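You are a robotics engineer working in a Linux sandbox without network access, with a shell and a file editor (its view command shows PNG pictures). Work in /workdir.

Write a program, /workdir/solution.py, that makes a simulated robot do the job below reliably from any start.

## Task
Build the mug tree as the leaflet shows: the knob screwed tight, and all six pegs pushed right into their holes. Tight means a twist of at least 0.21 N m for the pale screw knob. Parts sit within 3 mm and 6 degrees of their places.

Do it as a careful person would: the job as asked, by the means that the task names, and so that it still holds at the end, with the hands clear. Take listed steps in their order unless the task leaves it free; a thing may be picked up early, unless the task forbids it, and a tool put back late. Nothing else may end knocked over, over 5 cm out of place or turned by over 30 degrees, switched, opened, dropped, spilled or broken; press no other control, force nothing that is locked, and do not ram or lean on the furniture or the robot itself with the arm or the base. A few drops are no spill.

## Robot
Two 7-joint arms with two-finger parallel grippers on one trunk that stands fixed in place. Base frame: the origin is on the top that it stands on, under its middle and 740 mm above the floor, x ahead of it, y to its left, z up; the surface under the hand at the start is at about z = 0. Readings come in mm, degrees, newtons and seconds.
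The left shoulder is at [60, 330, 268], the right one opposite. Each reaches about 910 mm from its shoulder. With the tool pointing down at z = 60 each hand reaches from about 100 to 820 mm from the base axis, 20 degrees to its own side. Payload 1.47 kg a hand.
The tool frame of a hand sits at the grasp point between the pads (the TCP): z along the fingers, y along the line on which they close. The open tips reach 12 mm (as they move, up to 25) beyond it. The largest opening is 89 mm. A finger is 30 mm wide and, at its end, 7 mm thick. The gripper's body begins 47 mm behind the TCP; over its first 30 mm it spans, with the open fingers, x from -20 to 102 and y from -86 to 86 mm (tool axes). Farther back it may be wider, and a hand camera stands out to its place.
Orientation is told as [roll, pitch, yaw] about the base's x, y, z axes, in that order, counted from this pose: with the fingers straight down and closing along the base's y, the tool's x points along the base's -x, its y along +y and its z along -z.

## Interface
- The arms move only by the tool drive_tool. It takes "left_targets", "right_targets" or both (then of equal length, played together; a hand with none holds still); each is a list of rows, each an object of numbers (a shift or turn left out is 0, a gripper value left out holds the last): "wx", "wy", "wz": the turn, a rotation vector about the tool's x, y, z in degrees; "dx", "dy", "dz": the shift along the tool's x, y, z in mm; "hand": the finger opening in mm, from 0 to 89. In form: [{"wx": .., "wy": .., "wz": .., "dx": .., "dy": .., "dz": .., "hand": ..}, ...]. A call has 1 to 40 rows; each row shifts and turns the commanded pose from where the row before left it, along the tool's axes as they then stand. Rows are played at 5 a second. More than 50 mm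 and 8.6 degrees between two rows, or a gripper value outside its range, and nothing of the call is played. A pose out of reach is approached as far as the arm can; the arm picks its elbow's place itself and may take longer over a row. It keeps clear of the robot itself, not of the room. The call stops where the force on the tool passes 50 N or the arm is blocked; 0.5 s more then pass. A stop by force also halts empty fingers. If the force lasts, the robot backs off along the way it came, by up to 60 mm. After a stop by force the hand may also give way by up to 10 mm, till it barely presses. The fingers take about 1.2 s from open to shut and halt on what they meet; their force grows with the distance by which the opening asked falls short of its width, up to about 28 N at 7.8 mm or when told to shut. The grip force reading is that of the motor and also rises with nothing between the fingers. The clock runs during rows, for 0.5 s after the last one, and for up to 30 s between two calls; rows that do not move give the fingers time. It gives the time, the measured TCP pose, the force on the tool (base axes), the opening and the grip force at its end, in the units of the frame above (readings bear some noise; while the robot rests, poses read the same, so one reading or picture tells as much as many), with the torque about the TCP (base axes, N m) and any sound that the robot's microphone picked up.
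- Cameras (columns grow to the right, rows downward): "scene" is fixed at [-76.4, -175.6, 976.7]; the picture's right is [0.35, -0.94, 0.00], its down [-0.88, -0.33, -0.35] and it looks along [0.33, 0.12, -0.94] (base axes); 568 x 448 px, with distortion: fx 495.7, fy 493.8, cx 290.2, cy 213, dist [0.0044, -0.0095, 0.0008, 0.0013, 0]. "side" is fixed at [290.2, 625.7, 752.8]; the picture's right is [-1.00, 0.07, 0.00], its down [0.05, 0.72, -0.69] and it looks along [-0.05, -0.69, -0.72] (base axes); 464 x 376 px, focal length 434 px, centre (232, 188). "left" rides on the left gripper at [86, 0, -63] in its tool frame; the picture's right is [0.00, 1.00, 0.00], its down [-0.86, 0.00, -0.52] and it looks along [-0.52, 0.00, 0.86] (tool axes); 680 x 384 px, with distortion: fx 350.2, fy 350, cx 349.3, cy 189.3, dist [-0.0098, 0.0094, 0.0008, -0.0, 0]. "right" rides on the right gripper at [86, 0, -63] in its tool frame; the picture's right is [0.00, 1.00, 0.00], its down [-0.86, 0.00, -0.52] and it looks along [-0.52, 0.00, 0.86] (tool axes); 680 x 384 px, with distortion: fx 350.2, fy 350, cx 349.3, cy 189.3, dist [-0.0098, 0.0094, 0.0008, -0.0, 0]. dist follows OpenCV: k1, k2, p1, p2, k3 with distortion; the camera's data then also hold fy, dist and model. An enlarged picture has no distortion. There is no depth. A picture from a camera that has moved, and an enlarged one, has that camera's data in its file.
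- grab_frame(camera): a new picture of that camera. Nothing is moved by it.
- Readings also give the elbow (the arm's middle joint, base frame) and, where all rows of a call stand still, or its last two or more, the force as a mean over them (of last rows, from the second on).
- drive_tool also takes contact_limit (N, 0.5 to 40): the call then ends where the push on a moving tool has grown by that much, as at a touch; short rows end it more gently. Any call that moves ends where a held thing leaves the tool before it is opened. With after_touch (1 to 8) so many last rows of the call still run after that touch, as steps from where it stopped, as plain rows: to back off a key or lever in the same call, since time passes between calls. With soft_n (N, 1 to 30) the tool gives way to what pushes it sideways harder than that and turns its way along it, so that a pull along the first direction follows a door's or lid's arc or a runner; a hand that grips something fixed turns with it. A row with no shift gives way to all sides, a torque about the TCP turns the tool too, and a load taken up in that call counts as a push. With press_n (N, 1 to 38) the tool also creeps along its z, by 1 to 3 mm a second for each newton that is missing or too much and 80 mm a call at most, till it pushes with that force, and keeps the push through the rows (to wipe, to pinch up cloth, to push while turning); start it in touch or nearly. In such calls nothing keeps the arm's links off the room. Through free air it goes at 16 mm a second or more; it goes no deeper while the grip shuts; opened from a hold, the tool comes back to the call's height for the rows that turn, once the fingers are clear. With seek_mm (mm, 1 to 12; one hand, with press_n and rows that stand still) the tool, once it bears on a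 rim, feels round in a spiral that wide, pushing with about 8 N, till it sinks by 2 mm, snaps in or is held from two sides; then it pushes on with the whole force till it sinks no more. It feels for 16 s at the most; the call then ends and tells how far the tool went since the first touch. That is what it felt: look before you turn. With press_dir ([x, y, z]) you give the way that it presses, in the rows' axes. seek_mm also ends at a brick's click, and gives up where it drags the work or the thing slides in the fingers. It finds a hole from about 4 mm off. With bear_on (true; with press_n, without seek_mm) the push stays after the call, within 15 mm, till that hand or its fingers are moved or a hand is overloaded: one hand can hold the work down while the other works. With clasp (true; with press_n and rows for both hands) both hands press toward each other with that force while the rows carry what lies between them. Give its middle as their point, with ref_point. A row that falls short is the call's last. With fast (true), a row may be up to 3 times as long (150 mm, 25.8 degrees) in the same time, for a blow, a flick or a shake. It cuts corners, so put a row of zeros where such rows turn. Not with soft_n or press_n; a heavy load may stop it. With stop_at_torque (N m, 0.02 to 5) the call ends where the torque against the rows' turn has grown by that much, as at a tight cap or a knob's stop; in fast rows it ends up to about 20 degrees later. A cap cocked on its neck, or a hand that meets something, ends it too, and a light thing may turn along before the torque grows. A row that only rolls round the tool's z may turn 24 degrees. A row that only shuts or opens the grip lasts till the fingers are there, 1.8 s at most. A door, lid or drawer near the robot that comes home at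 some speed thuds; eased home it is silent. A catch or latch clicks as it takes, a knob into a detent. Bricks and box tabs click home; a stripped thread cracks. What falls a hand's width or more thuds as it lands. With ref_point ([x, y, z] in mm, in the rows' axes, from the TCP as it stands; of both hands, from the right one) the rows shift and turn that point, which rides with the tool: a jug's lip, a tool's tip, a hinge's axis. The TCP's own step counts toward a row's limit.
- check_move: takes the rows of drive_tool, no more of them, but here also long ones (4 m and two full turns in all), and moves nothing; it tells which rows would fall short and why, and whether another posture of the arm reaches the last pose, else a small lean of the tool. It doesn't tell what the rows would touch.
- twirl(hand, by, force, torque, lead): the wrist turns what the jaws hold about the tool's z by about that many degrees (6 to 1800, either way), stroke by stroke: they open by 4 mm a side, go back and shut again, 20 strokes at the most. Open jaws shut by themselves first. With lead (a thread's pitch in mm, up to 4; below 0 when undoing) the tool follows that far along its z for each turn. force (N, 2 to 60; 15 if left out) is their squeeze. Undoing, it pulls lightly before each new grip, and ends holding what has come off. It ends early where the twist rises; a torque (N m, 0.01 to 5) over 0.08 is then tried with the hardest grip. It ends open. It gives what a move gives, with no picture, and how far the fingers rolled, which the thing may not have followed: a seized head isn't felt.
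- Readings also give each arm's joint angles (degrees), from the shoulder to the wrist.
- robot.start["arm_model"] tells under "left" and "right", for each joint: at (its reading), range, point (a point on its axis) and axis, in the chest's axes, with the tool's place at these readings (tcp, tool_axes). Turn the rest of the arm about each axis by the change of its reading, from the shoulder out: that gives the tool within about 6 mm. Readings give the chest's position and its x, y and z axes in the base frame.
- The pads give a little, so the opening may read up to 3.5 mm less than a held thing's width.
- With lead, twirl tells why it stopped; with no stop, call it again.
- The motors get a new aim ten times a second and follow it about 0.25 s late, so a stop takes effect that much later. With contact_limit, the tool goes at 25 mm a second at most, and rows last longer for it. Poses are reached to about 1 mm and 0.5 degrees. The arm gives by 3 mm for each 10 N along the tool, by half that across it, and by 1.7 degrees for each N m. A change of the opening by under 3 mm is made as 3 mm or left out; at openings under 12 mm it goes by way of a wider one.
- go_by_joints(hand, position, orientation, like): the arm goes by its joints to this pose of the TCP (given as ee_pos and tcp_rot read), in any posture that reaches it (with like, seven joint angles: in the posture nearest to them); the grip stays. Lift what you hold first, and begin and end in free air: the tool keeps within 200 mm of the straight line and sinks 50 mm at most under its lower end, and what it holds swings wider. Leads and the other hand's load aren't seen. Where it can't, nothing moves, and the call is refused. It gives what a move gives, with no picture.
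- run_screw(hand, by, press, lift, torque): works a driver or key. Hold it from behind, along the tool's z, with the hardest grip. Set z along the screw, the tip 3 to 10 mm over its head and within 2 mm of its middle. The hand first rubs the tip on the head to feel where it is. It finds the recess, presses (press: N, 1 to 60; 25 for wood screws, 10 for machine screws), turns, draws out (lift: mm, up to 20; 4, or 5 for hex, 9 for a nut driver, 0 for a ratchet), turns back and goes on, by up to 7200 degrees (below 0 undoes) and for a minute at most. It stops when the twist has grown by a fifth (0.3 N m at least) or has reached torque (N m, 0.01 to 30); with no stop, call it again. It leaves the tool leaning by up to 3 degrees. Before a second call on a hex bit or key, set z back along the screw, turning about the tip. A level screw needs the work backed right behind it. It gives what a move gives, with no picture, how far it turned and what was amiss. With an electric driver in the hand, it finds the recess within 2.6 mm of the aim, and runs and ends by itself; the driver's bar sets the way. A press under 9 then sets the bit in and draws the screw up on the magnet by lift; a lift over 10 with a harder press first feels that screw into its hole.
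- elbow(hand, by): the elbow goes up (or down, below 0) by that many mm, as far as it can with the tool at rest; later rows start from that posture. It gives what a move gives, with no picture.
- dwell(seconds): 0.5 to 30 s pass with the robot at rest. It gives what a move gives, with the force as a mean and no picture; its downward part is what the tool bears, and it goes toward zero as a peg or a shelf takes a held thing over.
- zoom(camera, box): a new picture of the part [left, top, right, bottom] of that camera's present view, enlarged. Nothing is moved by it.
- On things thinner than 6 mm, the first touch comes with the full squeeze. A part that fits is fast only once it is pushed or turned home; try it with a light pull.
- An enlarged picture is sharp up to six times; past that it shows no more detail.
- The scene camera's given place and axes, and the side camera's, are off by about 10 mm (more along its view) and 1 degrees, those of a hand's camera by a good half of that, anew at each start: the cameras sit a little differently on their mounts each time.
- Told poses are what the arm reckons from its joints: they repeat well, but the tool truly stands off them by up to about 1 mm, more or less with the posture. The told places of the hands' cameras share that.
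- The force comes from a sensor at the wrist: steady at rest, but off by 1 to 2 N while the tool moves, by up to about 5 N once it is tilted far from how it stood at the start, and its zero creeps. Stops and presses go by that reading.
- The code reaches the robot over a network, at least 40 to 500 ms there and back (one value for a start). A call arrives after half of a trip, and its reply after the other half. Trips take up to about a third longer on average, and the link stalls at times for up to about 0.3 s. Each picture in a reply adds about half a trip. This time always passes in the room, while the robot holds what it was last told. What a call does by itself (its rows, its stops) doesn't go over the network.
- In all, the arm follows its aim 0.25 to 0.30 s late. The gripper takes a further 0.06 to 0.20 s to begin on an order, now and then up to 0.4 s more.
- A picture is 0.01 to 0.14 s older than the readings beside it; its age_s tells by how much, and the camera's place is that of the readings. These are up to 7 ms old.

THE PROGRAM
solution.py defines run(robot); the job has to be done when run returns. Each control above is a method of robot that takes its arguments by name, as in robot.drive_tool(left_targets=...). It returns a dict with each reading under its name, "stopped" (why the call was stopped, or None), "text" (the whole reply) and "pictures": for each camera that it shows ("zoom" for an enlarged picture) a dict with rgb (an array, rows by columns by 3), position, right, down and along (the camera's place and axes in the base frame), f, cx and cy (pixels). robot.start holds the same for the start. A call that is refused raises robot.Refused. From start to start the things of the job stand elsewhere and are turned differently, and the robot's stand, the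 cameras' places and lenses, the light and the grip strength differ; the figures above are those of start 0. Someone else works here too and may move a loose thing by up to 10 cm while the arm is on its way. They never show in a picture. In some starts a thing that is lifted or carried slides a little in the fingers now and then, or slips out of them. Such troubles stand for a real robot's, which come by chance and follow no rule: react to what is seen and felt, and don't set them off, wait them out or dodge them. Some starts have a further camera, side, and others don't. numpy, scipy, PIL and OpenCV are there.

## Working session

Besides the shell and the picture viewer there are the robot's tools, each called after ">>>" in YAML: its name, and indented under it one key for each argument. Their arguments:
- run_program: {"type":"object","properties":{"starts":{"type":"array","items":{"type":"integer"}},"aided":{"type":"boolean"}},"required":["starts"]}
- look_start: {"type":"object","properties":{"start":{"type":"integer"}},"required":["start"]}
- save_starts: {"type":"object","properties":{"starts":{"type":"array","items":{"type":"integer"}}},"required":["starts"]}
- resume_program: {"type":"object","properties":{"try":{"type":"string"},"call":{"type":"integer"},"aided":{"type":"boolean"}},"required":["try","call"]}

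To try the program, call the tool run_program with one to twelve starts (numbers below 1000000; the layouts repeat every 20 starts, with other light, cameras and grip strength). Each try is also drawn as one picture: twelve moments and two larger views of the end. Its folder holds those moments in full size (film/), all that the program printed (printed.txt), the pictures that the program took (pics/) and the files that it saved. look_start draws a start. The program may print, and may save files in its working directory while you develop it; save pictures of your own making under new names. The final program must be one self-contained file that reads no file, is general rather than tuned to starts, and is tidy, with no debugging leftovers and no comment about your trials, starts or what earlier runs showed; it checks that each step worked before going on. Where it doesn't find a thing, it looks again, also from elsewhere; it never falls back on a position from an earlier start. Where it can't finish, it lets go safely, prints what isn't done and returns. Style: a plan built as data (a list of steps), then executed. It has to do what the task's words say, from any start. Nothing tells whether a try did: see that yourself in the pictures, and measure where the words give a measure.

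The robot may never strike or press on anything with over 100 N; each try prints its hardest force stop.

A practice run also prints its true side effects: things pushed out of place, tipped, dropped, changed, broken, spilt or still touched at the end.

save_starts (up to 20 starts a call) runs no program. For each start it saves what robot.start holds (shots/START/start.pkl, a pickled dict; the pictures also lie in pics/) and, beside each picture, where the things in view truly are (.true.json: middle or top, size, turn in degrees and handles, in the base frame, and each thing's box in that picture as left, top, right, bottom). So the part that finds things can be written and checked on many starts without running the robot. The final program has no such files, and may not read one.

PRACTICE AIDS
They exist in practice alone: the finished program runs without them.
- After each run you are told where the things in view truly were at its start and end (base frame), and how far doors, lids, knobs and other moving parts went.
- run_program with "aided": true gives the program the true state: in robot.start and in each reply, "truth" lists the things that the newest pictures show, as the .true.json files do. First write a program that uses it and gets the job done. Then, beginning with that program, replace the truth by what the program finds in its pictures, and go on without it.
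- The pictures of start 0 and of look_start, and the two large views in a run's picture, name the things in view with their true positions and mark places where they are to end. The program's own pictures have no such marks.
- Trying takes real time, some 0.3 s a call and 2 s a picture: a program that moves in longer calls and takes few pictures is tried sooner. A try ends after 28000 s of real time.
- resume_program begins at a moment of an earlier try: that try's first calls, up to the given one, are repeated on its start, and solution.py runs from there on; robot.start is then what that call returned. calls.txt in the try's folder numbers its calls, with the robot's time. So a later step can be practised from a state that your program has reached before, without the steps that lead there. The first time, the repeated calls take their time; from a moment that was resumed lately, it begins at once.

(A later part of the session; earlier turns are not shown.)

```bash
cd /workdir && cat src/30_room.py src/40_bench.py src/70_plan.py
```

```text
# ---------------------------------------------------------------- routes

TRUNK = [(0, 0, 54, 0, 115), (45, 0, 42, 70, 115), (-75, 0, 45, 70, 115), (-25, 0, 40, 100, 250),
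         (-65, 0, 42, 250, 400), (-110, 0, 45, 400, 560), (-150, 0, 45, 560, 720)]
CRUISE_HEIGHTS = (0.0, 210.0, 330.0, 410.0)
NEEDED_GAP, AMPLE_GAP = 4.0, 28.0


@dataclass
class Obstacles:
    """Upright cylinders (x, y, radius, bottom, top), balls, the leaflet's frame and the wall."""
    cylinders: list = field(default_factory=list)
    balls: list = field(default_factory=list)
    leaflet: np.ndarray = None
    wall: tuple = None

    def gap(self, balls):
        """How far each of these balls is from the nearest obstacle."""
        x, y, z, radius = np.moveaxis(balls.astype(np.float32), -1, 0)
        gap = z + np.float32(NEEDED_GAP - 1)
        gap = np.where(gap - radius > NEEDED_GAP + 6, 3 * gap - 2 * (radius + NEEDED_GAP + 6), gap)
        for cx, cy, r, bottom, top in np.float32(self.cylinders):
            out, over = np.hypot(x - cx, y - cy) - r, np.maximum(z - top, bottom - z)
            gap = np.minimum(gap, np.hypot(np.maximum(out, 0), np.maximum(over, 0))
                             + np.minimum(np.maximum(out, over), 0))
        for cx, cy, cz, r in np.float32(self.balls):
            gap = np.minimum(gap, np.sqrt((x - cx) ** 2 + (y - cy) ** 2 + (z - cz) ** 2) - r)
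        if self.leaflet is not None:
            depth, side, _ = np.moveaxis(apply(inverse(self.leaflet), balls[..., :3]), -1, 0)
            face = unit([-LEAFLET_HEIGHT, LEAFLET_RUN]) @ [depth.ravel(), z.ravel()]
            stand = np.max([face.reshape(z.shape), z - LEAFLET_HEIGHT, np.abs(side) - LEAFLET_WIDTH / 2], 0)
            gap = np.minimum(gap, np.minimum(stand - 4, LEAFLET_DEPTH + 10 - depth))
        if self.wall is not None:
            gap = np.minimum(gap, self.wall[1] - 15 - balls[..., :3] @ self.wall[0])
        return gap - radius


def arc(start, goal, centre, long_way, count):
    """Poses that swing about the shoulder from start to goal, the tool turning one way round or the other."""
    s = np.arange(1, count + 1) / count
    a, b = start[:3, 3] - centre, goal[:3, 3] - centre
    radius = norm(a[:2]) + s * (norm(b[:2]) - norm(a[:2]))
    path = np.tile(np.eye(4), (count, 1, 1))
    path[:, :3, 3] = centre + radius[:, None] * heading(bearing(a) + s * wrap(bearing(b) - bearing(a)))
    path[:, 2, 3] = start[2, 3] + s * (goal[2, 3] - start[2, 3])
    quaternion = Rotation.from_matrix(goal[:3, :3] @ start[:3, :3].T).as_quat()
    twist = wrap(2 * np.degrees(np.arctan2(quaternion[2], quaternion[3])))
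    rest = rotation_vector(rotation(-UP * twist) @ goal[:3, :3] @ start[:3, :3].T)
    twist -= 360 * np.sign(twist) * long_way
    path[:, :3, :3] = rotation(s[:, None] * UP * twist) @ rotation(s[:, None] * rest) @ start[:3, :3]
    return path


@dataclass
class Choices:
    """Manoeuvres (poses joined by straight moves) of which any one will do, and the things they may come close to."""
    manoeuvres: list
    close_to: list = ()
    costs: list = None


@dataclass
class Route:
    """A way to the first pose of a manoeuvre, the room along it, and the posture in which the manoeuvre ends."""
    choice: int
    path: np.ndarray
    gaps: np.ndarray
    work: np.ndarray
    joints: np.ndarray
    cost: float


class Planner:
    """Tries manoeuvres in thought, for reach and for room."""

    def __init__(self, arm, bench, opening=None, load=None, start=None):
        self.arm, self.linkage, self.bench = arm, arm.linkage, bench
        self.start, self.joints = start or (arm.aim, arm.joints)
        self.bare = hand_balls(arm.opening if opening is None else opening)
        self.loaded = np.r_[self.bare, load.balls()] if load else self.bare

    def gaps(self, balls, paths, postures, obstacles):
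        """The room that is left to the arm and to these balls of its hand, at each pose of each path."""
        hand = np.einsum("nkij,sj->nksi", paths[..., :3, :3], balls[:, :3]) + paths[..., None, :3, 3]
        hand = np.concatenate([hand, np.broadcast_to(balls[:, 3:], hand.shape[:-1] + (1,))], -1)
        links = self.linkage.balls(postures.reshape(-1, 7)).reshape(paths.shape[:2] + (9, 4))
        gap = obstacles.gap(np.concatenate([hand, links[:, :, :6]], 2)).min(-1)
        base = Obstacles([(*self.linkage.shoulder[:2], 58.0, 0.0, 200.0)]).gap(hand).min(-1)
        apart = norm(hand[:, :, :6, None, :3] - links[:, :, None, 6:, :3])
        own = (apart - hand[:, :, :6, None, 3] - links[:, :, None, 6:, 3]).min((-1, -2))
        return np.minimum(np.minimum(gap, base), own + 8)

    def slack(self, postures):
        return np.minimum(postures - self.linkage.low, self.linkage.high - postures).min(-1)

    def routes(self, choices, alone=False, away=()):
        """Routes that work, the best first; if need be, as if the arm were `alone` and some things `away`."""
        mover = None if alone else self.arm
        obstacles, near = (self.bench.obstacles(mover, [*away, *more]) for more in ((), choices.close_to))
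        ways, works, picks = [], [], []
        for choice, poses in enumerate(choices.manoeuvres):
            work = np.concatenate([poses[0][None]] + [line(a, b, 6) for a, b in zip(poses, poses[1:])])
            floor = -1.0
            for height in CRUISE_HEIGHTS:
                over = [shifted(T, UP * max(0.0, height - T[2, 3])) for T in (self.start, poses[0])]
                if over[0][2, 3] + over[1][2, 3] < floor + 30:
                    continue
                floor = over[0][2, 3] + over[1][2, 3]
                for long_way in (False, True):
                    swing_round = arc(over[0], over[1], self.linkage.shoulder, long_way, 22)
                    if lengths(over[0], swing_round)[1].sum() < 325:
                        ways.append(np.concatenate([line(self.start, over[0], 6), swing_round,
                                                    line(over[1], poses[0], 7)]))
                        works.append(work)
                        picks.append(choice)
        if not ways:
            return []
        ways, works = np.array(ways), np.array(works)
        count = ways.shape[1]
        postures, short = self.linkage.follow(self.joints, np.concatenate([ways, works], 1))
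        slack = self.slack(postures)
        jerk = np.abs(np.diff(postures, axis=1)).max((1, 2))
        least_slack = min(2.0, self.slack(self.joints) - 0.5)
        good = np.flatnonzero((short.max(1) < 2.5) & (slack[:, :count].min(1) > least_slack)
                              & (slack[:, count:].min(1) > 4) & (jerk < 32))
        if not len(good):
            return []
        on_way = self.gaps(self.loaded, ways[good], postures[good, :count], obstacles)
        at_work = self.gaps(self.bare, works[good], postures[good, count:], near).min(1)
        here = self.gaps(self.loaded, self.start[None, None], self.joints[None, None], obstacles)[0, 0]
        found = []
        for k, gaps, work_gap in zip(good, on_way, at_work):
            shifts, turns = lengths(self.start, ways[k])
            run = np.cumsum(shifts + 2 * turns)
            wanted = np.minimum(min(here - 2, NEEDED_GAP) + run / 8, NEEDED_GAP + (run[-1] - run) / 8).clip(None, 20)
            if work_gap < NEEDED_GAP or (gaps < np.minimum(wanted, (wanted + NEEDED_GAP) / 2)).any():
                continue
            cost = np.maximum(shifts / ROW_SHIFT, turns / ROW_TURN).sum() / 5
            cost += 0.4 * max(0, AMPLE_GAP - work_gap) + 2 * max(0, (wanted - gaps).max())
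            cost += 0.15 * max(0, 30 - slack[k, count:].min()) + 0.1 * max(0, jerk[k] - 15)
            cost += 0.05 * max(0, 35 - postures[k, count:, 3].min()) + 0.03 * max(0, abs(postures[k, -1, 2]) - 45)
            cost += 0 if choices.costs is None else choices.costs[picks[k]]
            found.append(Route(picks[k], ways[k], gaps, works[k], postures[k, -1], float(cost)))
        return sorted(found, key=lambda route: route.cost)


# ---------------------------------------------------------------- what stands where

KIT = {HUB: 2, SPACER: 1, COLLAR: 1, KNOB: 1, PEG: 6}
UNSEEN_TABLE = (280.0, 0.0, 520.0, 0.0, 285.0)
SWEEP = [(112, 345, 408), (72, 310, 450)]  # the room that a hand needs to turn the knob: radius, bottom, top


class Camera:
    """A hand's camera, with its true place on the hand and the tones in which it shows the table."""

    def __init__(self, arm):
        self.arm, self.rig = arm, arm.rig
        self.mount, self.table = pose(CAMERA_PLACE, CAMERA_AXES), None

    def look(self, point=None, size=None):
        """A new view; with a point, an enlarged one that shows `size` mm round it from top to bottom."""
        arm = self.arm
        frame = arm.pose @ self.mount
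        if point is None:
            picture = self.rig.call("grab_frame", camera=arm.side)["pictures"][arm.side]
        else:
            lens = self.rig.robot.start["pictures"][arm.side]
            whole, local = np.array(lens["rgb"].shape[1::-1]), apply(inverse(frame), point)
            half = whole / 2 * np.clip(size * lens["f"] / local[2] / whole[1], 1 / 6, 0.99)
            middle = np.clip(local[:2] / local[2] * lens["f"] + [lens["cx"], lens["cy"]], half, whole - half)
            box = np.r_[middle - half, middle + half].round().astype(int).tolist()
            picture = self.rig.call("zoom", camera=arm.side, box=box)["pictures"]["zoom"]
        return View(picture, frame, self.table, arm.pose, arm.opening, self.rig.other(arm).balls())

    def calibrate(self, views):
        """Works out the camera's place and the table's tones from its first views, and puts those views right."""
        mount, agreement = camera_mount(views)
        if agreement < 0.4:
            raise Trouble(f"the {self.arm.side} camera does not show its fingers clearly")
        self.mount = mount
        for view in views:
            view.frame = view.tool @ mount
        self.table = table_tones(views)
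        for view in views:
            view.table = self.table


class Bench:
    """What is known about the things on the table."""

    def __init__(self, rig):
        self.rig = rig
        self.leaflet = self.wall = self.foot = self.rod = None
        self.stack, self.pegs, self.loose, self.bystanders = [], [], [], []
        self.sockets, self.mirages = [], []
        self.overviews = self.start_views()
        self.place_scenery(self.overviews)

    @property
    def tree(self):
        return [self.foot, self.rod, *self.stack, *self.pegs] if self.foot else []

    @property
    def hubs(self):
        return [part for part in self.stack if part.shape is HUB]

    def move_tree(self, motion):
        for part in self.tree:
            part.frame = motion @ part.frame

    def obstacles(self, arm=None, without=()):
        """All that is in the way of this arm; without an arm, the robot's arms are left out."""
        found = Obstacles(TRUNK + [(x, y, 35, 0, BLOCK_TOP) for x, y, _ in self.sockets], [], self.leaflet, self.wall)
        if self.foot is None:
            found.cylinders.append(UNSEEN_TABLE)
        for thing in [*self.tree, *self.loose, *self.bystanders]:
            if thing not in without:
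                found.cylinders += thing.cylinders() if thing.upright else []
                found.balls += [] if thing.upright else list(thing.balls())
        if arm:
            other = self.rig.other(arm)
            found.balls += list(other.balls())
            if other.duty == "screwing":
                found.cylinders += [(*self.foot.place[:2], *tier) for tier in SWEEP]
        return found

    def start_views(self):
        """The pictures of the start that show enough of the table to tell its tones."""
        views = []
        for name, picture in self.rig.robot.start["pictures"].items():
            own = [(arm.pose, arm.opening) for arm in self.rig.arms if arm.side == name] or [(None, None)]
            arms = np.concatenate([arm.balls() for arm in self.rig.arms if arm.side != name])
            view = View(picture, told_frame(picture), None, *own[0], arms)
            view.table = table_tones([view])
            if view.table is not None:
                views.append(view)
        return views

    def place_scenery(self, views):
        """Finds the leaflet and the wall, and leaves the leaflet's pictures of the parts out of these views."""
        leaflet = find_leaflet(views)
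        self.leaflet = self.leaflet if leaflet is None else leaflet
        for view in views if self.leaflet is not None else ():
            view.paint(view.clear, apply(self.leaflet, LEAFLET_FACE), 0.0)
        self.wall = find_wall(views) or self.wall

    def wanted(self):
        """How many of each shape should be loose on the table."""
        used = [*self.stack, *self.pegs, *[arm.load for arm in self.rig.arms if arm.load]]
        return {shape: count - sum(part.shape is shape for part in used) for shape, count in KIT.items()}

    def missing(self):
        return [shape for shape, count in self.wanted().items() if sum(t.shape is shape for t in self.loose) < count]

    def places(self, step):
        """Where a loose thing might rest."""
        places = grid(*WORK_AREA, step)
        solid = Obstacles(TRUNK + [(*arm.linkage.shoulder[:2], 55, 0, 99) for arm in self.rig.arms], wall=self.wall)
        solid.cylinders += [(*place[:2], 12, 0, 99) for place in self.mirages]
        solid.cylinders += [tier for thing in [self.foot, *self.bystanders] for tier in thing.cylinders()]
        return places[solid.gap(np.c_[places + UP * 10, np.zeros(len(places))]) > 4]

    def take_stock(self, views, may_lie):
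        """Finds everything anew in views from above. What none of them shows is taken to be where it was."""
        self.place_scenery(self.overviews + views)
        self.overviews = []
        self.place_foot(views)
        self.bystanders = find_mallet(views, self.places(8)) or self.bystanders
        for view, part in itertools.product(views, self.stack + self.pegs):
            view.paint(view.clear, apply(part.frame, part.shape.rings().reshape(-1, 3)), 0.0)
        unseen = [thing for thing in self.loose if not any(view.shows(thing.middle) for view in views)]
        wanted = {shape: count - sum(t.shape is shape for t in unseen) for shape, count in self.wanted().items()}
        self.loose = unseen + find_parts(views, {s: n for s, n in wanted.items() if n > 0}, self.places(4), may_lie)
        for thing in self.loose:
            if thing.shape is HUB and thing.upright:
                thing.frame = hole_yaw(views, thing)[0].frame
        standing_pegs = [thing.place for thing in self.loose if socket(thing)]
        self.sockets = standing_pegs + [old for old in self.sockets if all(norm(old - new) > 8 for new in standing_pegs)]

    def place_foot(self, views):
        foot = find_foot(views)
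        if foot and self.foot:
            self.move_tree(pose(foot.place - self.foot.place))
        elif foot:
            self.foot, self.rod = foot, Thing(ROD, foot.frame)
        elif self.foot is None:
            raise Lost("the foot is not to be seen")

    def confirm(self, view, thing, reach):
        """Measures a loose thing in a close view. Returns the motion from where it was thought to be."""
        others = [other for other in [*self.loose, *self.tree] if other is not thing]
        found, agreement = settle([view], thing, reach, others)
        if agreement < 0.4 or presence(view, found) < 0.25:
            raise Lost(f"the {thing.shape.name} is not where it was")
        motion, thing.frame = found.frame @ inverse(thing.frame), found.frame
        return motion

    def measure_tree(self, views, parts, reach, hiding=()):
        """Moves the tree to where these views show these parts of it."""
        others = [part for part in self.tree if part not in parts]
        found = fit(views, parts, (reach, reach, 1, 0, 0, 0), None, [*others, *hiding], reach, holes=False)
        if found.agreement < 0.4 or found.count < 20:
            raise Lost("the tree is not where it was")
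        self.move_tree(pose(found.motion[:3, 3] * [1, 1, 0]))

    def measure_hub(self, view, hub, shift, turn, hiding=()):
        """A hub on the rod as a view from its side shows it; it may be off by about this shift and this turn."""
        others = [*[part for part in self.tree if part not in (hub, self.rod)], *hiding]
        found = fit([view], [hub], (shift, shift, 2, 0, 0, 0), None, others, shift, holes=False)
        if found.agreement < 0.4:
            raise Lost("a hub is not where it should be")
        return measure_holes(view, hub.moved(found.motion), turn, others)

    def free_spots(self, near, count=5):
        """Places of bare table in both arms' reach that have room round them, the nearest first."""
        places = grid((170, -220), (470, 260), 20)
        room = self.obstacles().gap(np.c_[places + UP * 30, np.zeros(len(places))])
        costs = norm(places - near) / 3 + np.abs(places[:, 1]) / 3 + 3 * np.maximum(110 - room, 0)
        spots = []
        for k in np.argsort(costs):
            if room[k] > 48 and len(spots) < count and all(norm(places[k] - spot) > 70 for spot in spots):
                spots.append(places[k])
        return spots


# ---------------------------------------------------------------- the plan

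TRIES = 6
PLAN = [
    ("find the parts", Builder.survey, [(KNOB,)]),
    ("lower hub onto the rod", Builder.stack, [HUB, SEATS["lower hub"]]),
    ("long spacer onto the rod", Builder.stack, [SPACER, SEATS["spacer"]]),
    ("upper hub onto the rod, its holes between the lower ones", Builder.stack, [HUB, SEATS["upper hub"]]),
    ("short collar onto the rod", Builder.stack, [COLLAR, SEATS["collar"]]),
    ("knob onto its thread", Builder.start_knob, []),
    ("knob tight", Builder.tighten_knob, []),
    *[(f"lower peg {number}", Builder.fit_peg, [0]) for number in (1, 2, 3)],
    *[(f"upper peg {number}", Builder.fit_peg, [1]) for number in (1, 2, 3)],
    ("hands clear", Builder.withdraw, []),
]


def carry_out(builder, name, action, arguments):
    """Does one step, trying again after trouble. Returns whether it is done."""
    trouble = None
    for _ in range(TRIES):
        try:
            if trouble:
                builder.recover(trouble)
            action(builder, *arguments)
            return True
        except Trouble as new_trouble:
            trouble = new_trouble
            print(f"{name}: {trouble}")
    return False


def run(robot):
    builder = Builder(robot)
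    for number, step in enumerate(PLAN):
        if not carry_out(builder, *step):
            carry_out(builder, *PLAN[-1])
            print("Not done:", "; ".join(name for name, _, _ in PLAN[number:-1]) or step[0])
            return
    print("The mug tree is built.")
```

```bash
cd /workdir && cat src/50_hands.py; cat dev/build.sh dev/fall.sh dev/lg.sh dev/spy.py dev/spy2.py; ls dev runs
```

```text
# ---------------------------------------------------------------- going, looking, taking

HOVER, USUAL_COST = 95.0, 7.0
STATIONS = [(400, 230, 165, 20.0), (310, 130, 90, 55.0), (310, 350, 90, WIDE_OPEN)]  # x, y, yaw, opening; left arm
STATION_HEIGHT = 410.0


@dataclass
class Grip:
    """How a part is taken: where on its axis, how far the fingertips go past that point, and at what lean."""
    height: float
    depth: float
    width: float
    opening: float
    lean: float

    def at(self, thing, yaw, lean=None):
        """The tool's pose. Close to the table, it grips nearer to the fingers' low corner and less deep."""
        lean = self.lean if lean is None else lean
        point = apply(thing.frame, UP * self.height)
        room = (point[2] if thing.upright else thing.shape.radius) - 2.5
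        sin, cos = abs(np.sin(np.radians(lean))), np.cos(np.radians(lean))
        aside = np.clip(15 - (room - 6 * cos) / (sin + 1e-6), 0, 8) if lean else 0.0
        depth = min(self.depth, (room - (15 - aside) * sin) / cos)
        return pose_with([aside * np.sign(lean), 0, fingertip_reach(self.width) - depth], point, attitude(yaw, lean))

    def poses(self, thing, leans):
        yaws = np.arange(0, 360, 15) if thing.upright else bearing(thing.axis) + np.array([0, 180])
        return [self.at(thing, yaw, lean) for lean in leans for yaw in yaws]


GRIPS = {HUB: Grip(28, 11, 57.6, 82, 35), SPACER: Grip(28, 11, 35.5, 60, 35), COLLAR: Grip(10, 7, 35.6, 60, 0),
         KNOB: Grip(25, 13, 30.8, 55, 0), PEG: Grip(49, 7, 14.0, 30, 0)}


def picking(grasp):
    return [backed(grasp, HOVER), grasp, shifted(grasp, UP * 90)]


def withdrawn(T):
    """Where a hand goes once it has let go: straight up if it points down, else mostly outward."""
    outward = -T[:3, 2] * [1, 1, 0]
    return shifted(T, UP * 90 if norm(outward) < 0.3 else unit(outward) * 105 + UP * 25)


class Hands:
    """What the two arms can do with loose things."""

    def __init__(self, robot):
        self.rig = Rig(robot)
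        self.bench = Bench(self.rig)
        self.cameras = {arm: Camera(arm) for arm in self.rig.arms}

    @property
    def free_arms(self):
        return [arm for arm in self.rig.arms if arm.duty in (None, "parked") and not arm.load]

    def carrier(self, shape):
        return next((arm for arm in self.rig.arms if arm.load and arm.load.shape is shape), None)

    def travel(self, arm, choices, opening=None):
        """Takes the arm to the first pose of the best manoeuvre. Returns that one's index, or None if none works."""
        for route in Planner(arm, self.bench, opening, arm.load).routes(choices)[:8]:
            if arm.can_follow(np.concatenate([route.path, route.work])):
                arm.duty = None
                steps = np.clip(np.minimum(route.gaps, np.roll(route.gaps, -1)), 20, ROW_SHIFT)
                stopped = arm.follow(resample(arm.aim, route.path, steps), opening)
                if stopped:
                    raise Lost(f"the {arm.side} arm was stopped on its way")
                if not arm.is_at(route.path[-1], 8):
                    raise Trouble(f"the {arm.side} arm fell short")
                return route.choice
        return None

    def go(self, arm, choices, opening=None):
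        """As travel, but with the other arm out of the way, and by way of its own parking place if need be."""
        self.park(self.rig.other(arm))
        choice = self.travel(arm, choices, opening)
        if choice is None and arm.duty is None:
            self.park(arm)
            choice = self.travel(arm, choices, opening)
        if choice is None:
            raise NoWay(f"the {arm.side} arm finds no way")
        return choice

    def park(self, arm):
        """Takes an arm that has no duty up and out to its own side."""
        if arm.duty is None:
            side = np.sign(arm.linkage.shoulder[1])
            poses = [[pose([x, side * y, STATION_HEIGHT], attitude(side * yaw))] * 2
                     for x, y in ((320, 430), (300, 360), (220, 520)) for yaw in range(-270, -89, 45)]
            if self.travel(arm, Choices(poses, costs=np.repeat([0, 3, 3], 5))) is not None:
                arm.duty = "parked"
                arm.straighten()

    def views_from_above(self, arm, shift):
        """Views of the arm's half of the table, each at another opening of the fingers."""
        side, views = np.sign(arm.linkage.shoulder[1]), []
        changes = np.array(list(itertools.product((0, -50), (0, 50), (0, -20, 20))))
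        for x, y, yaw, opening in STATIONS:
            poses = [[pose([x + dx + shift[0], side * (y + dy + shift[1]), STATION_HEIGHT],
                           attitude(side * (yaw + turn + shift[2]), -15))] * 2 for dx, dy, turn in changes]
            self.park(self.rig.other(arm))
            if self.travel(arm, Choices(poses, costs=np.abs(changes) @ [0.1, 0.1, 0.2]), opening) is not None:
                views.append(self.cameras[arm].look())
        if self.cameras[arm].table is None:
            self.cameras[arm].calibrate(views)
        return views

    def survey(self, may_lie=tuple(KIT)):
        """Looks the table over with each free hand, from further places for as long as a part is missing."""
        views = []
        for shift in ((0, 0, 0), (70, 60, -40), (-70, -20, 40)):
            for arm in self.free_arms:
                views += self.views_from_above(arm, shift)
            if views:
                self.bench.take_stock(views, may_lie)
            if not self.bench.missing():
                return
            may_lie = tuple(KIT)

    def grasp_options(self, things, arms, leans, onward):
        """Yields arm, thing and grasp wherever one of the choices `onward(arm, load)` can follow, the best first."""
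        alone = {arm: self.rig.other(arm).duty in (None, "parked") for arm in arms}
        queue = []
        for thing, arm in itertools.product(things, arms):
            grasps = GRIPS[thing.shape].poses(thing, leans)
            choices = Choices([picking(grasp) for grasp in grasps], [thing])
            routes = Planner(arm, self.bench, GRIPS[thing.shape].opening).routes(choices, alone[arm])
            queue += [(route.cost + USUAL_COST, arm, thing, grasps[choice], route)
                      for choice, route in {route.choice: route for route in routes[::-1]}.items()]
        while queue:
            queue.sort(key=lambda option: -option[0])
            _, arm, thing, grasp, route = queue.pop()
            if route is None:
                yield arm, thing, grasp
                continue
            load = thing.moved(inverse(grasp))
            planner = Planner(arm, self.bench, GRIPS[thing.shape].width, load, (route.work[-1], route.joints))
            for best in planner.routes(onward(arm, load), alone[arm], [thing])[:1]:
                queue.append((route.cost + best.cost, arm, thing, grasp, None))

    def take_any(self, *what):
        """Takes a thing by the first of the grasp options that the robot can do. Returns the arm, or None."""
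        for arm, thing, grasp in itertools.islice(self.grasp_options(*what), 12):
            with contextlib.suppress(NoWay):
                self.take(arm, thing, grasp)
                return arm
        return None

    def take(self, arm, thing, grasp):
        """Looks at the thing from near, takes it and lifts it."""
        grip, camera = GRIPS[thing.shape], self.cameras[arm]
        self.go(arm, Choices([picking(grasp)], [thing]), grip.opening)
        grasp = self.bench.confirm(camera.look(), thing, 9) @ grasp
        arm.steer(backed(grasp, 62))
        blocked = arm.steer(backed(grasp, 10), contact_limit=5) or arm.steer(grasp, 5, contact_limit=5)
        try:
            if blocked and not arm.is_at(grasp):
                raise Lost(f"something is in the way to the {thing.shape.name}")
            self.bench.confirm(camera.look(), thing, 4)
            if abs(arm.set_fingers(0) - grip.width) > 4:
                raise Lost(f"the fingers did not close on the {thing.shape.name}")
        except Lost:
            arm.release(grip.opening)
            arm.move(backed(arm.aim, HOVER))
            raise
        load = thing.moved(inverse(arm.pose))
        arm.load = load.moved(pose([0, -load.middle[1], 0]))
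        self.bench.loose.remove(thing)
        arm.move(shifted(arm.aim, UP * 30), 10)
        arm.move(shifted(arm.aim, UP * 60))

    def fetch(self, shape, arms, onward):
        """Returns the arm that holds a part of this shape, ready for the choices `onward(arm, load)`."""
        for _ in range(3):
            if self.carrier(shape):
                return self.carrier(shape)
            things = sorted((thing for thing in self.bench.loose if thing.shape is shape),
                            key=lambda thing: norm(thing.place - self.bench.foot.place))
            if not things:
                raise Lost(f"no {shape.name} is to be seen")
            standing_up = [thing for thing in things if thing.upright]
            if not (self.take_any(standing_up, arms, [GRIPS[shape].lean], onward)
                    or shape is PEG and self.take_any(things, arms, [0, 20, -20], onward)):
                self.stand_within_reach(things)
        raise Trouble(f"the {shape.name} cannot be taken as it must be")

    def stand_within_reach(self, things):
        """Sets one of these things upright on a free spot in front of the robot."""
        leans = [0, 25, -25] if things[0].upright else [25, 15, -60, -70]
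        spots = self.bench.free_spots(things[0].middle)
        arm = self.take_any(things[:1], self.free_arms, leans, lambda _, load: self.settings(load, spots))
        if arm is None:
            raise NoWay(f"the {things[0].shape.name} is out of reach")
        self.set_down(arm, spots)

    @staticmethod
    def settings(load, spots):
        """Ways to stand a load on any of these spots."""
        ends = [upright(spot, yaw) @ inverse(load.frame) for spot in spots for yaw in range(0, 360, 30)]
        return Choices([[shifted(end, UP * 50), end, backed(end, 70)] for end in ends],
                       costs=np.repeat(0.7 * np.arange(len(spots)), 12))

    def set_down(self, arm, spots):
        choices = self.settings(arm.load, spots)
        base = choices.manoeuvres[self.go(arm, choices)][1] @ arm.load.frame
        self.measure_load(arm, [self.cameras[arm].look()])
        end = base @ inverse(arm.load.frame)
        arm.steer(shifted(end, UP * 15))
        arm.steer(shifted(end, -UP * 4), 4, contact_limit=3)
        thing = Thing(arm.load.shape, upright(arm.carried.place * [1, 1, 0], arm.carried.yaw))
        arm.release(GRIPS[thing.shape].opening)
        arm.move(backed(arm.aim, 70))
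        self.bench.loose.append(thing)

    def measure_load(self, arm, views):
        """Sees how the load sits in the fingers, since it may have slid."""
        views = [view.in_tool_frame() for view in views]
        pivot = pose(apply(arm.load.frame, UP * GRIPS[arm.load.shape].height))
        shifted_a_bit = fit(views, [arm.load], (1.5, 0.3, 1.5, 0.2, 0.2, 0.2), pivot, reach=3, holes=False)
        slid = fit(views, [arm.load], (5, 0.3, 5, 0.4, 6, 0.4), pivot, reach=12, holes=False)
        arm.load = arm.load.moved((slid if slid.agreement > shifted_a_bit.agreement + 0.06 else shifted_a_bit).motion)
#!/bin/bash
# build.sh [extra files]: concatenates src (+ extras) into solution.py
cd /workdir; cat src/*.py "$@" > solution.py; python3 -m py_compile solution.py
#!/bin/bash
# run the fake on many layouts, 2 at a time
cd /workdir; rm -f /tmp/fa_*.txt; echo "$@" | tr ' ' '\n' | xargs -P2 -I{} sh -c 'python3 dev/fake.py {} > /tmp/fa_{}.txt 2>&1'; for n in "$@"; do uniq -c /tmp/fa_$n.txt | sed 's/^ *1 //; s/Not done: \([^;]*\);.*/NOT DONE from \1/' | grep -v "is built" | cut -c1-200; done
#!/bin/bash
# lg.sh RUN t0 t1 : compact log
awk -v a=$2 -v b=$3 '$1>=a && $1<=b' /workdir/runs/$1/log.txt | sed -E 's/STOP stopped in //; s/\((left|right) hand\): //; s/the force on the tool changed.*/TOUCH/; s/the torque grew.*/TORQUE/; s/; the commanded pose.*//; s/\{.contact_limit.: ([0-9.]+)\}/c\1/; s/\{.stop_at_torque.: ([0-9.]+)\}/t\1/; s/ \[.stops so far.*//; s/>move n/ n/; s/ +/ /g; s/\[ /[/g; s/ \]/]/g' | { if [ -z "$J" ]; then sed -E 's/ J\[[^]]*\]//'; else cat; fi; } | { if [ -z "$T" ]; then sed -E '/ PIC /s/ \[\(.*//'; else cat; fi; } | cut -c1-${W:-190}


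# ======== dev spy
import sys as _sys, pickle as _pickle, time as _time, traceback as _tb
np.set_printoptions(suppress=True, linewidth=250, precision=1, sign=' ')
_log = open('log.txt', 'w'); _S = dict(pic=0, clock=0, rig=None, truth=[], meta={}, fits=[], t0=_time.time(), b=None)
def LOG(*a): print(f"{_S['clock']:6.1f}", *a, file=_log, flush=True)
def _who(n=3):
    skip = ('drive', 'follow', 'call', 'spy_call', 'carry_out', 'spy_carry', 'run', '_who', 'spy_fit', 'spy_look', '<lambda>', '<listcomp>', '<module>', 'spy_can', 'take_any')
    return '>'.join([f.name for f in _tb.extract_stack() if f.filename.endswith(('solution.py', 'lib_src.py')) and f.name not in skip][-n:])
def _true(T): return [(t['name'].split()[-1], *map(int, t['centre']), int(t['yaw']), t['tilt']) for t in T if 'leaf' not in t['name']]
_call = Rig.call
def spy_call(self, control, **k):
    r = _call(self, control, **k); _S['clock'] = r.get('clock', _S['clock']); _S['rig'] = self; _S['last'] = r
    if control in ('grab_frame', 'zoom'):
        _S['pic'] += 1; _S['truth'] = r.get('truth') or []
        tree = [t for t in _true(_S['truth']) if t[3] > 90 or t[0] == 'foot']
        LOG(f"PIC {_S['pic']} {k['camera']} {_who()}", str(tree).replace(' ', '') if tree else '')
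    else:
        for a in self.arms:
            if a.side + '_targets' in k or k.get('hand') == a.side or control == 'dwell':
                o = {x: (y if isinstance(y, (bool, str)) else np.round(y, 2).tolist()) for x, y in k.items() if 'targets' not in x and x != 'hand'}
                extra = [l[:150] for l in r['text'].split('\n') if l and not l.startswith(('left_', 'right_', 'chest', 'clock', 'left joints', 'right joints', 'stopped'))]
                LOG(f"{a.side[0]} {_who()} n{len(k.get(a.side + '_targets', []))} {o or ''} p{a.pose[:3, 3]} F{a.force} tw{a.twist:.2f} o{a.opening} J{a.joints.round().astype(int)}", 'STOP ' + r['stopped'][:90] if r['stopped'] else '', extra or '')
    return r
Rig.call = spy_call
_can = Arm.can_follow
def spy_can(self, path):
    ok = _can(self, path)
    if not ok:
        rows = rows_for(self.aim, resample(self.aim, path, 100, 20)[:ROWS_A_CALL])
        LOG('REFUSED', self.side, _who(), path[-1][:3, 3], path[-1][:3, 2], len(rows), self.rig.robot.check_move(**{f"{self.side}_targets": rows})["text"][:500].replace('\n', ' | '))
    return ok
Arm.can_follow = spy_can
_look = Camera.look
def spy_look(self, *a, **k):
    v = _look(self, *a, **k); v.n = _S['pic']; p = dict(list(_S['last']['pictures'].values())[0]); p['rgb'] = cv2.imencode('.png', p['rgb'])[1]
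    _pickle.dump(dict(pic=p, side=self.arm.side, frame=v.frame, table=v.table, tool=v.tool, opening=v.opening, in_way=v.in_way, truth=_S['truth']), open(f'v{v.n:03d}.pkl', 'wb'))
    return v
Camera.look = spy_look
_fit = fit
def _th(ts): return [(t.shape.name if t.shape is not DISC else 'disc', t.frame.copy()) for t in ts]
def spy_fit(views, things, spread, about=None, hiding=(), reach=4.0, **marks):
    f = _fit(views, things, spread, about, hiding, reach, **marks); who = _who()
    if 'find_parts' not in who:
        c = things[0].middle
        LOG(f"   fit#{len(_S['fits'])} {who} v{[getattr(v, 'n', 0) for v in views]} {[t.shape.name for t in things]} d{apply(f.motion, c) - c} r{rotation_vector(f.motion[:3, :3])} -> {apply(f.motion, things[0].place)} yaw{things[0].moved(f.motion).yaw:.1f} ag{f.agreement:.2f} n{f.count}")
        _S['fits'].append(dict(views=[(getattr(v, 'n', 0), v.frame, v.tool, v.table, v.in_way) for v in views], things=_th(things), spread=spread, about=about, hiding=_th(hiding), reach=reach, marks=marks, motion=f.motion))
    return f
fit = spy_fit
_mount = camera_mount
def camera_mount(views):
    M, a = _mount(views); d = inverse(pose(CAMERA_PLACE, CAMERA_AXES)) @ M; LOG('MOUNT', d[:3, 3], rotation_vector(d[:3, :3]), round(a, 2)); return M, a
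_stock = Bench.take_stock
def spy_stock(self, *a):
    _stock(self, *a); LOG('STOCK foot', self.foot.place[:2], [(t.shape.name, *t.middle.round().astype(int).tolist(), round(t.yaw if t.upright else bearing(t.axis))) for t in self.loose + self.bystanders], 'leaflet', None if self.leaflet is None else (self.leaflet[:2, 3], bearing(self.leaflet[:3, 0])), 'wall', self.wall)
Bench.take_stock = spy_stock
_carry = carry_out; _marks = []
def spy_carry(b, name, *a):
    LOG('=====', name); _S['b'] = b
    try: return _carry(b, name, *a)
    finally:
        _marks.append(round(_S['clock'])); _pickle.dump(_S['fits'], open('fits.pkl', 'wb'))
carry_out = spy_carry
_init = Trouble.__init__
def _tinit(self, *a): LOG('!!!!!', type(self).__name__, *a); _init(self, *a)
Trouble.__init__ = _tinit
_run = run
def run(robot):
    _pickle.dump(dict(robot.start), open('start.pkl', 'wb'))
    try: _run(robot)
    finally: print(_marks, 'real %.0f cpu %.0f' % (_time.time() - _S['t0'], _time.process_time()))

# ======== extra peg pictures
def _after(name):
    f = getattr(Builder, name)
    def g(self, hub):
        f(self, hub); arm = self.free_arms[0]; self.cameras[arm].look(apply(self.half_in[0].frame, UP * 40), 110)
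        LOG('   PEG expected', self.half_in[0].middle, [(t['centre'], t['tilt'], t['yaw']) for t in _S['truth'] if 'mug peg' in t['name'] and t['centre'][2] > 70])
    setattr(Builder, name, g)
_after('set_peg'); _after('push_home')
dev:
a.png
b.png
ba0.py
base.py
build.sh
col.py
comp.py
fake.py
fall.sh
fcal.py
fcal2.py
fcal3.py
jcal.py
kin.py
layouts.png
lg.sh
m.png
mont.py
mounts.pkl
off.py
prof.py
rect.py
refit.py
scenes0.png
scenes1.png
spy.py
spy2.py
summ.py
summ.txt
tcal.py
vf.py
vt.py
why.py
x1.py
x2.py
x3.py
x4.py
x5.py
x6.py
x7.py
x_common.py

runs:
002_start0
003_start0
004_start0
005_start0
006_start1
007_start1
008_start1
009_start1
010_start20
010_start24
010_start26
010_start31
010_start33
010_start34
011_start1
012_start1
013_start1
013_start12
014_start1
014_start12
015_start1
015_start2
015_start3
015_start5
016_start1
016_start12
016_start2
016_start3
017_start1
017_start12
017_start2
017_start3
```

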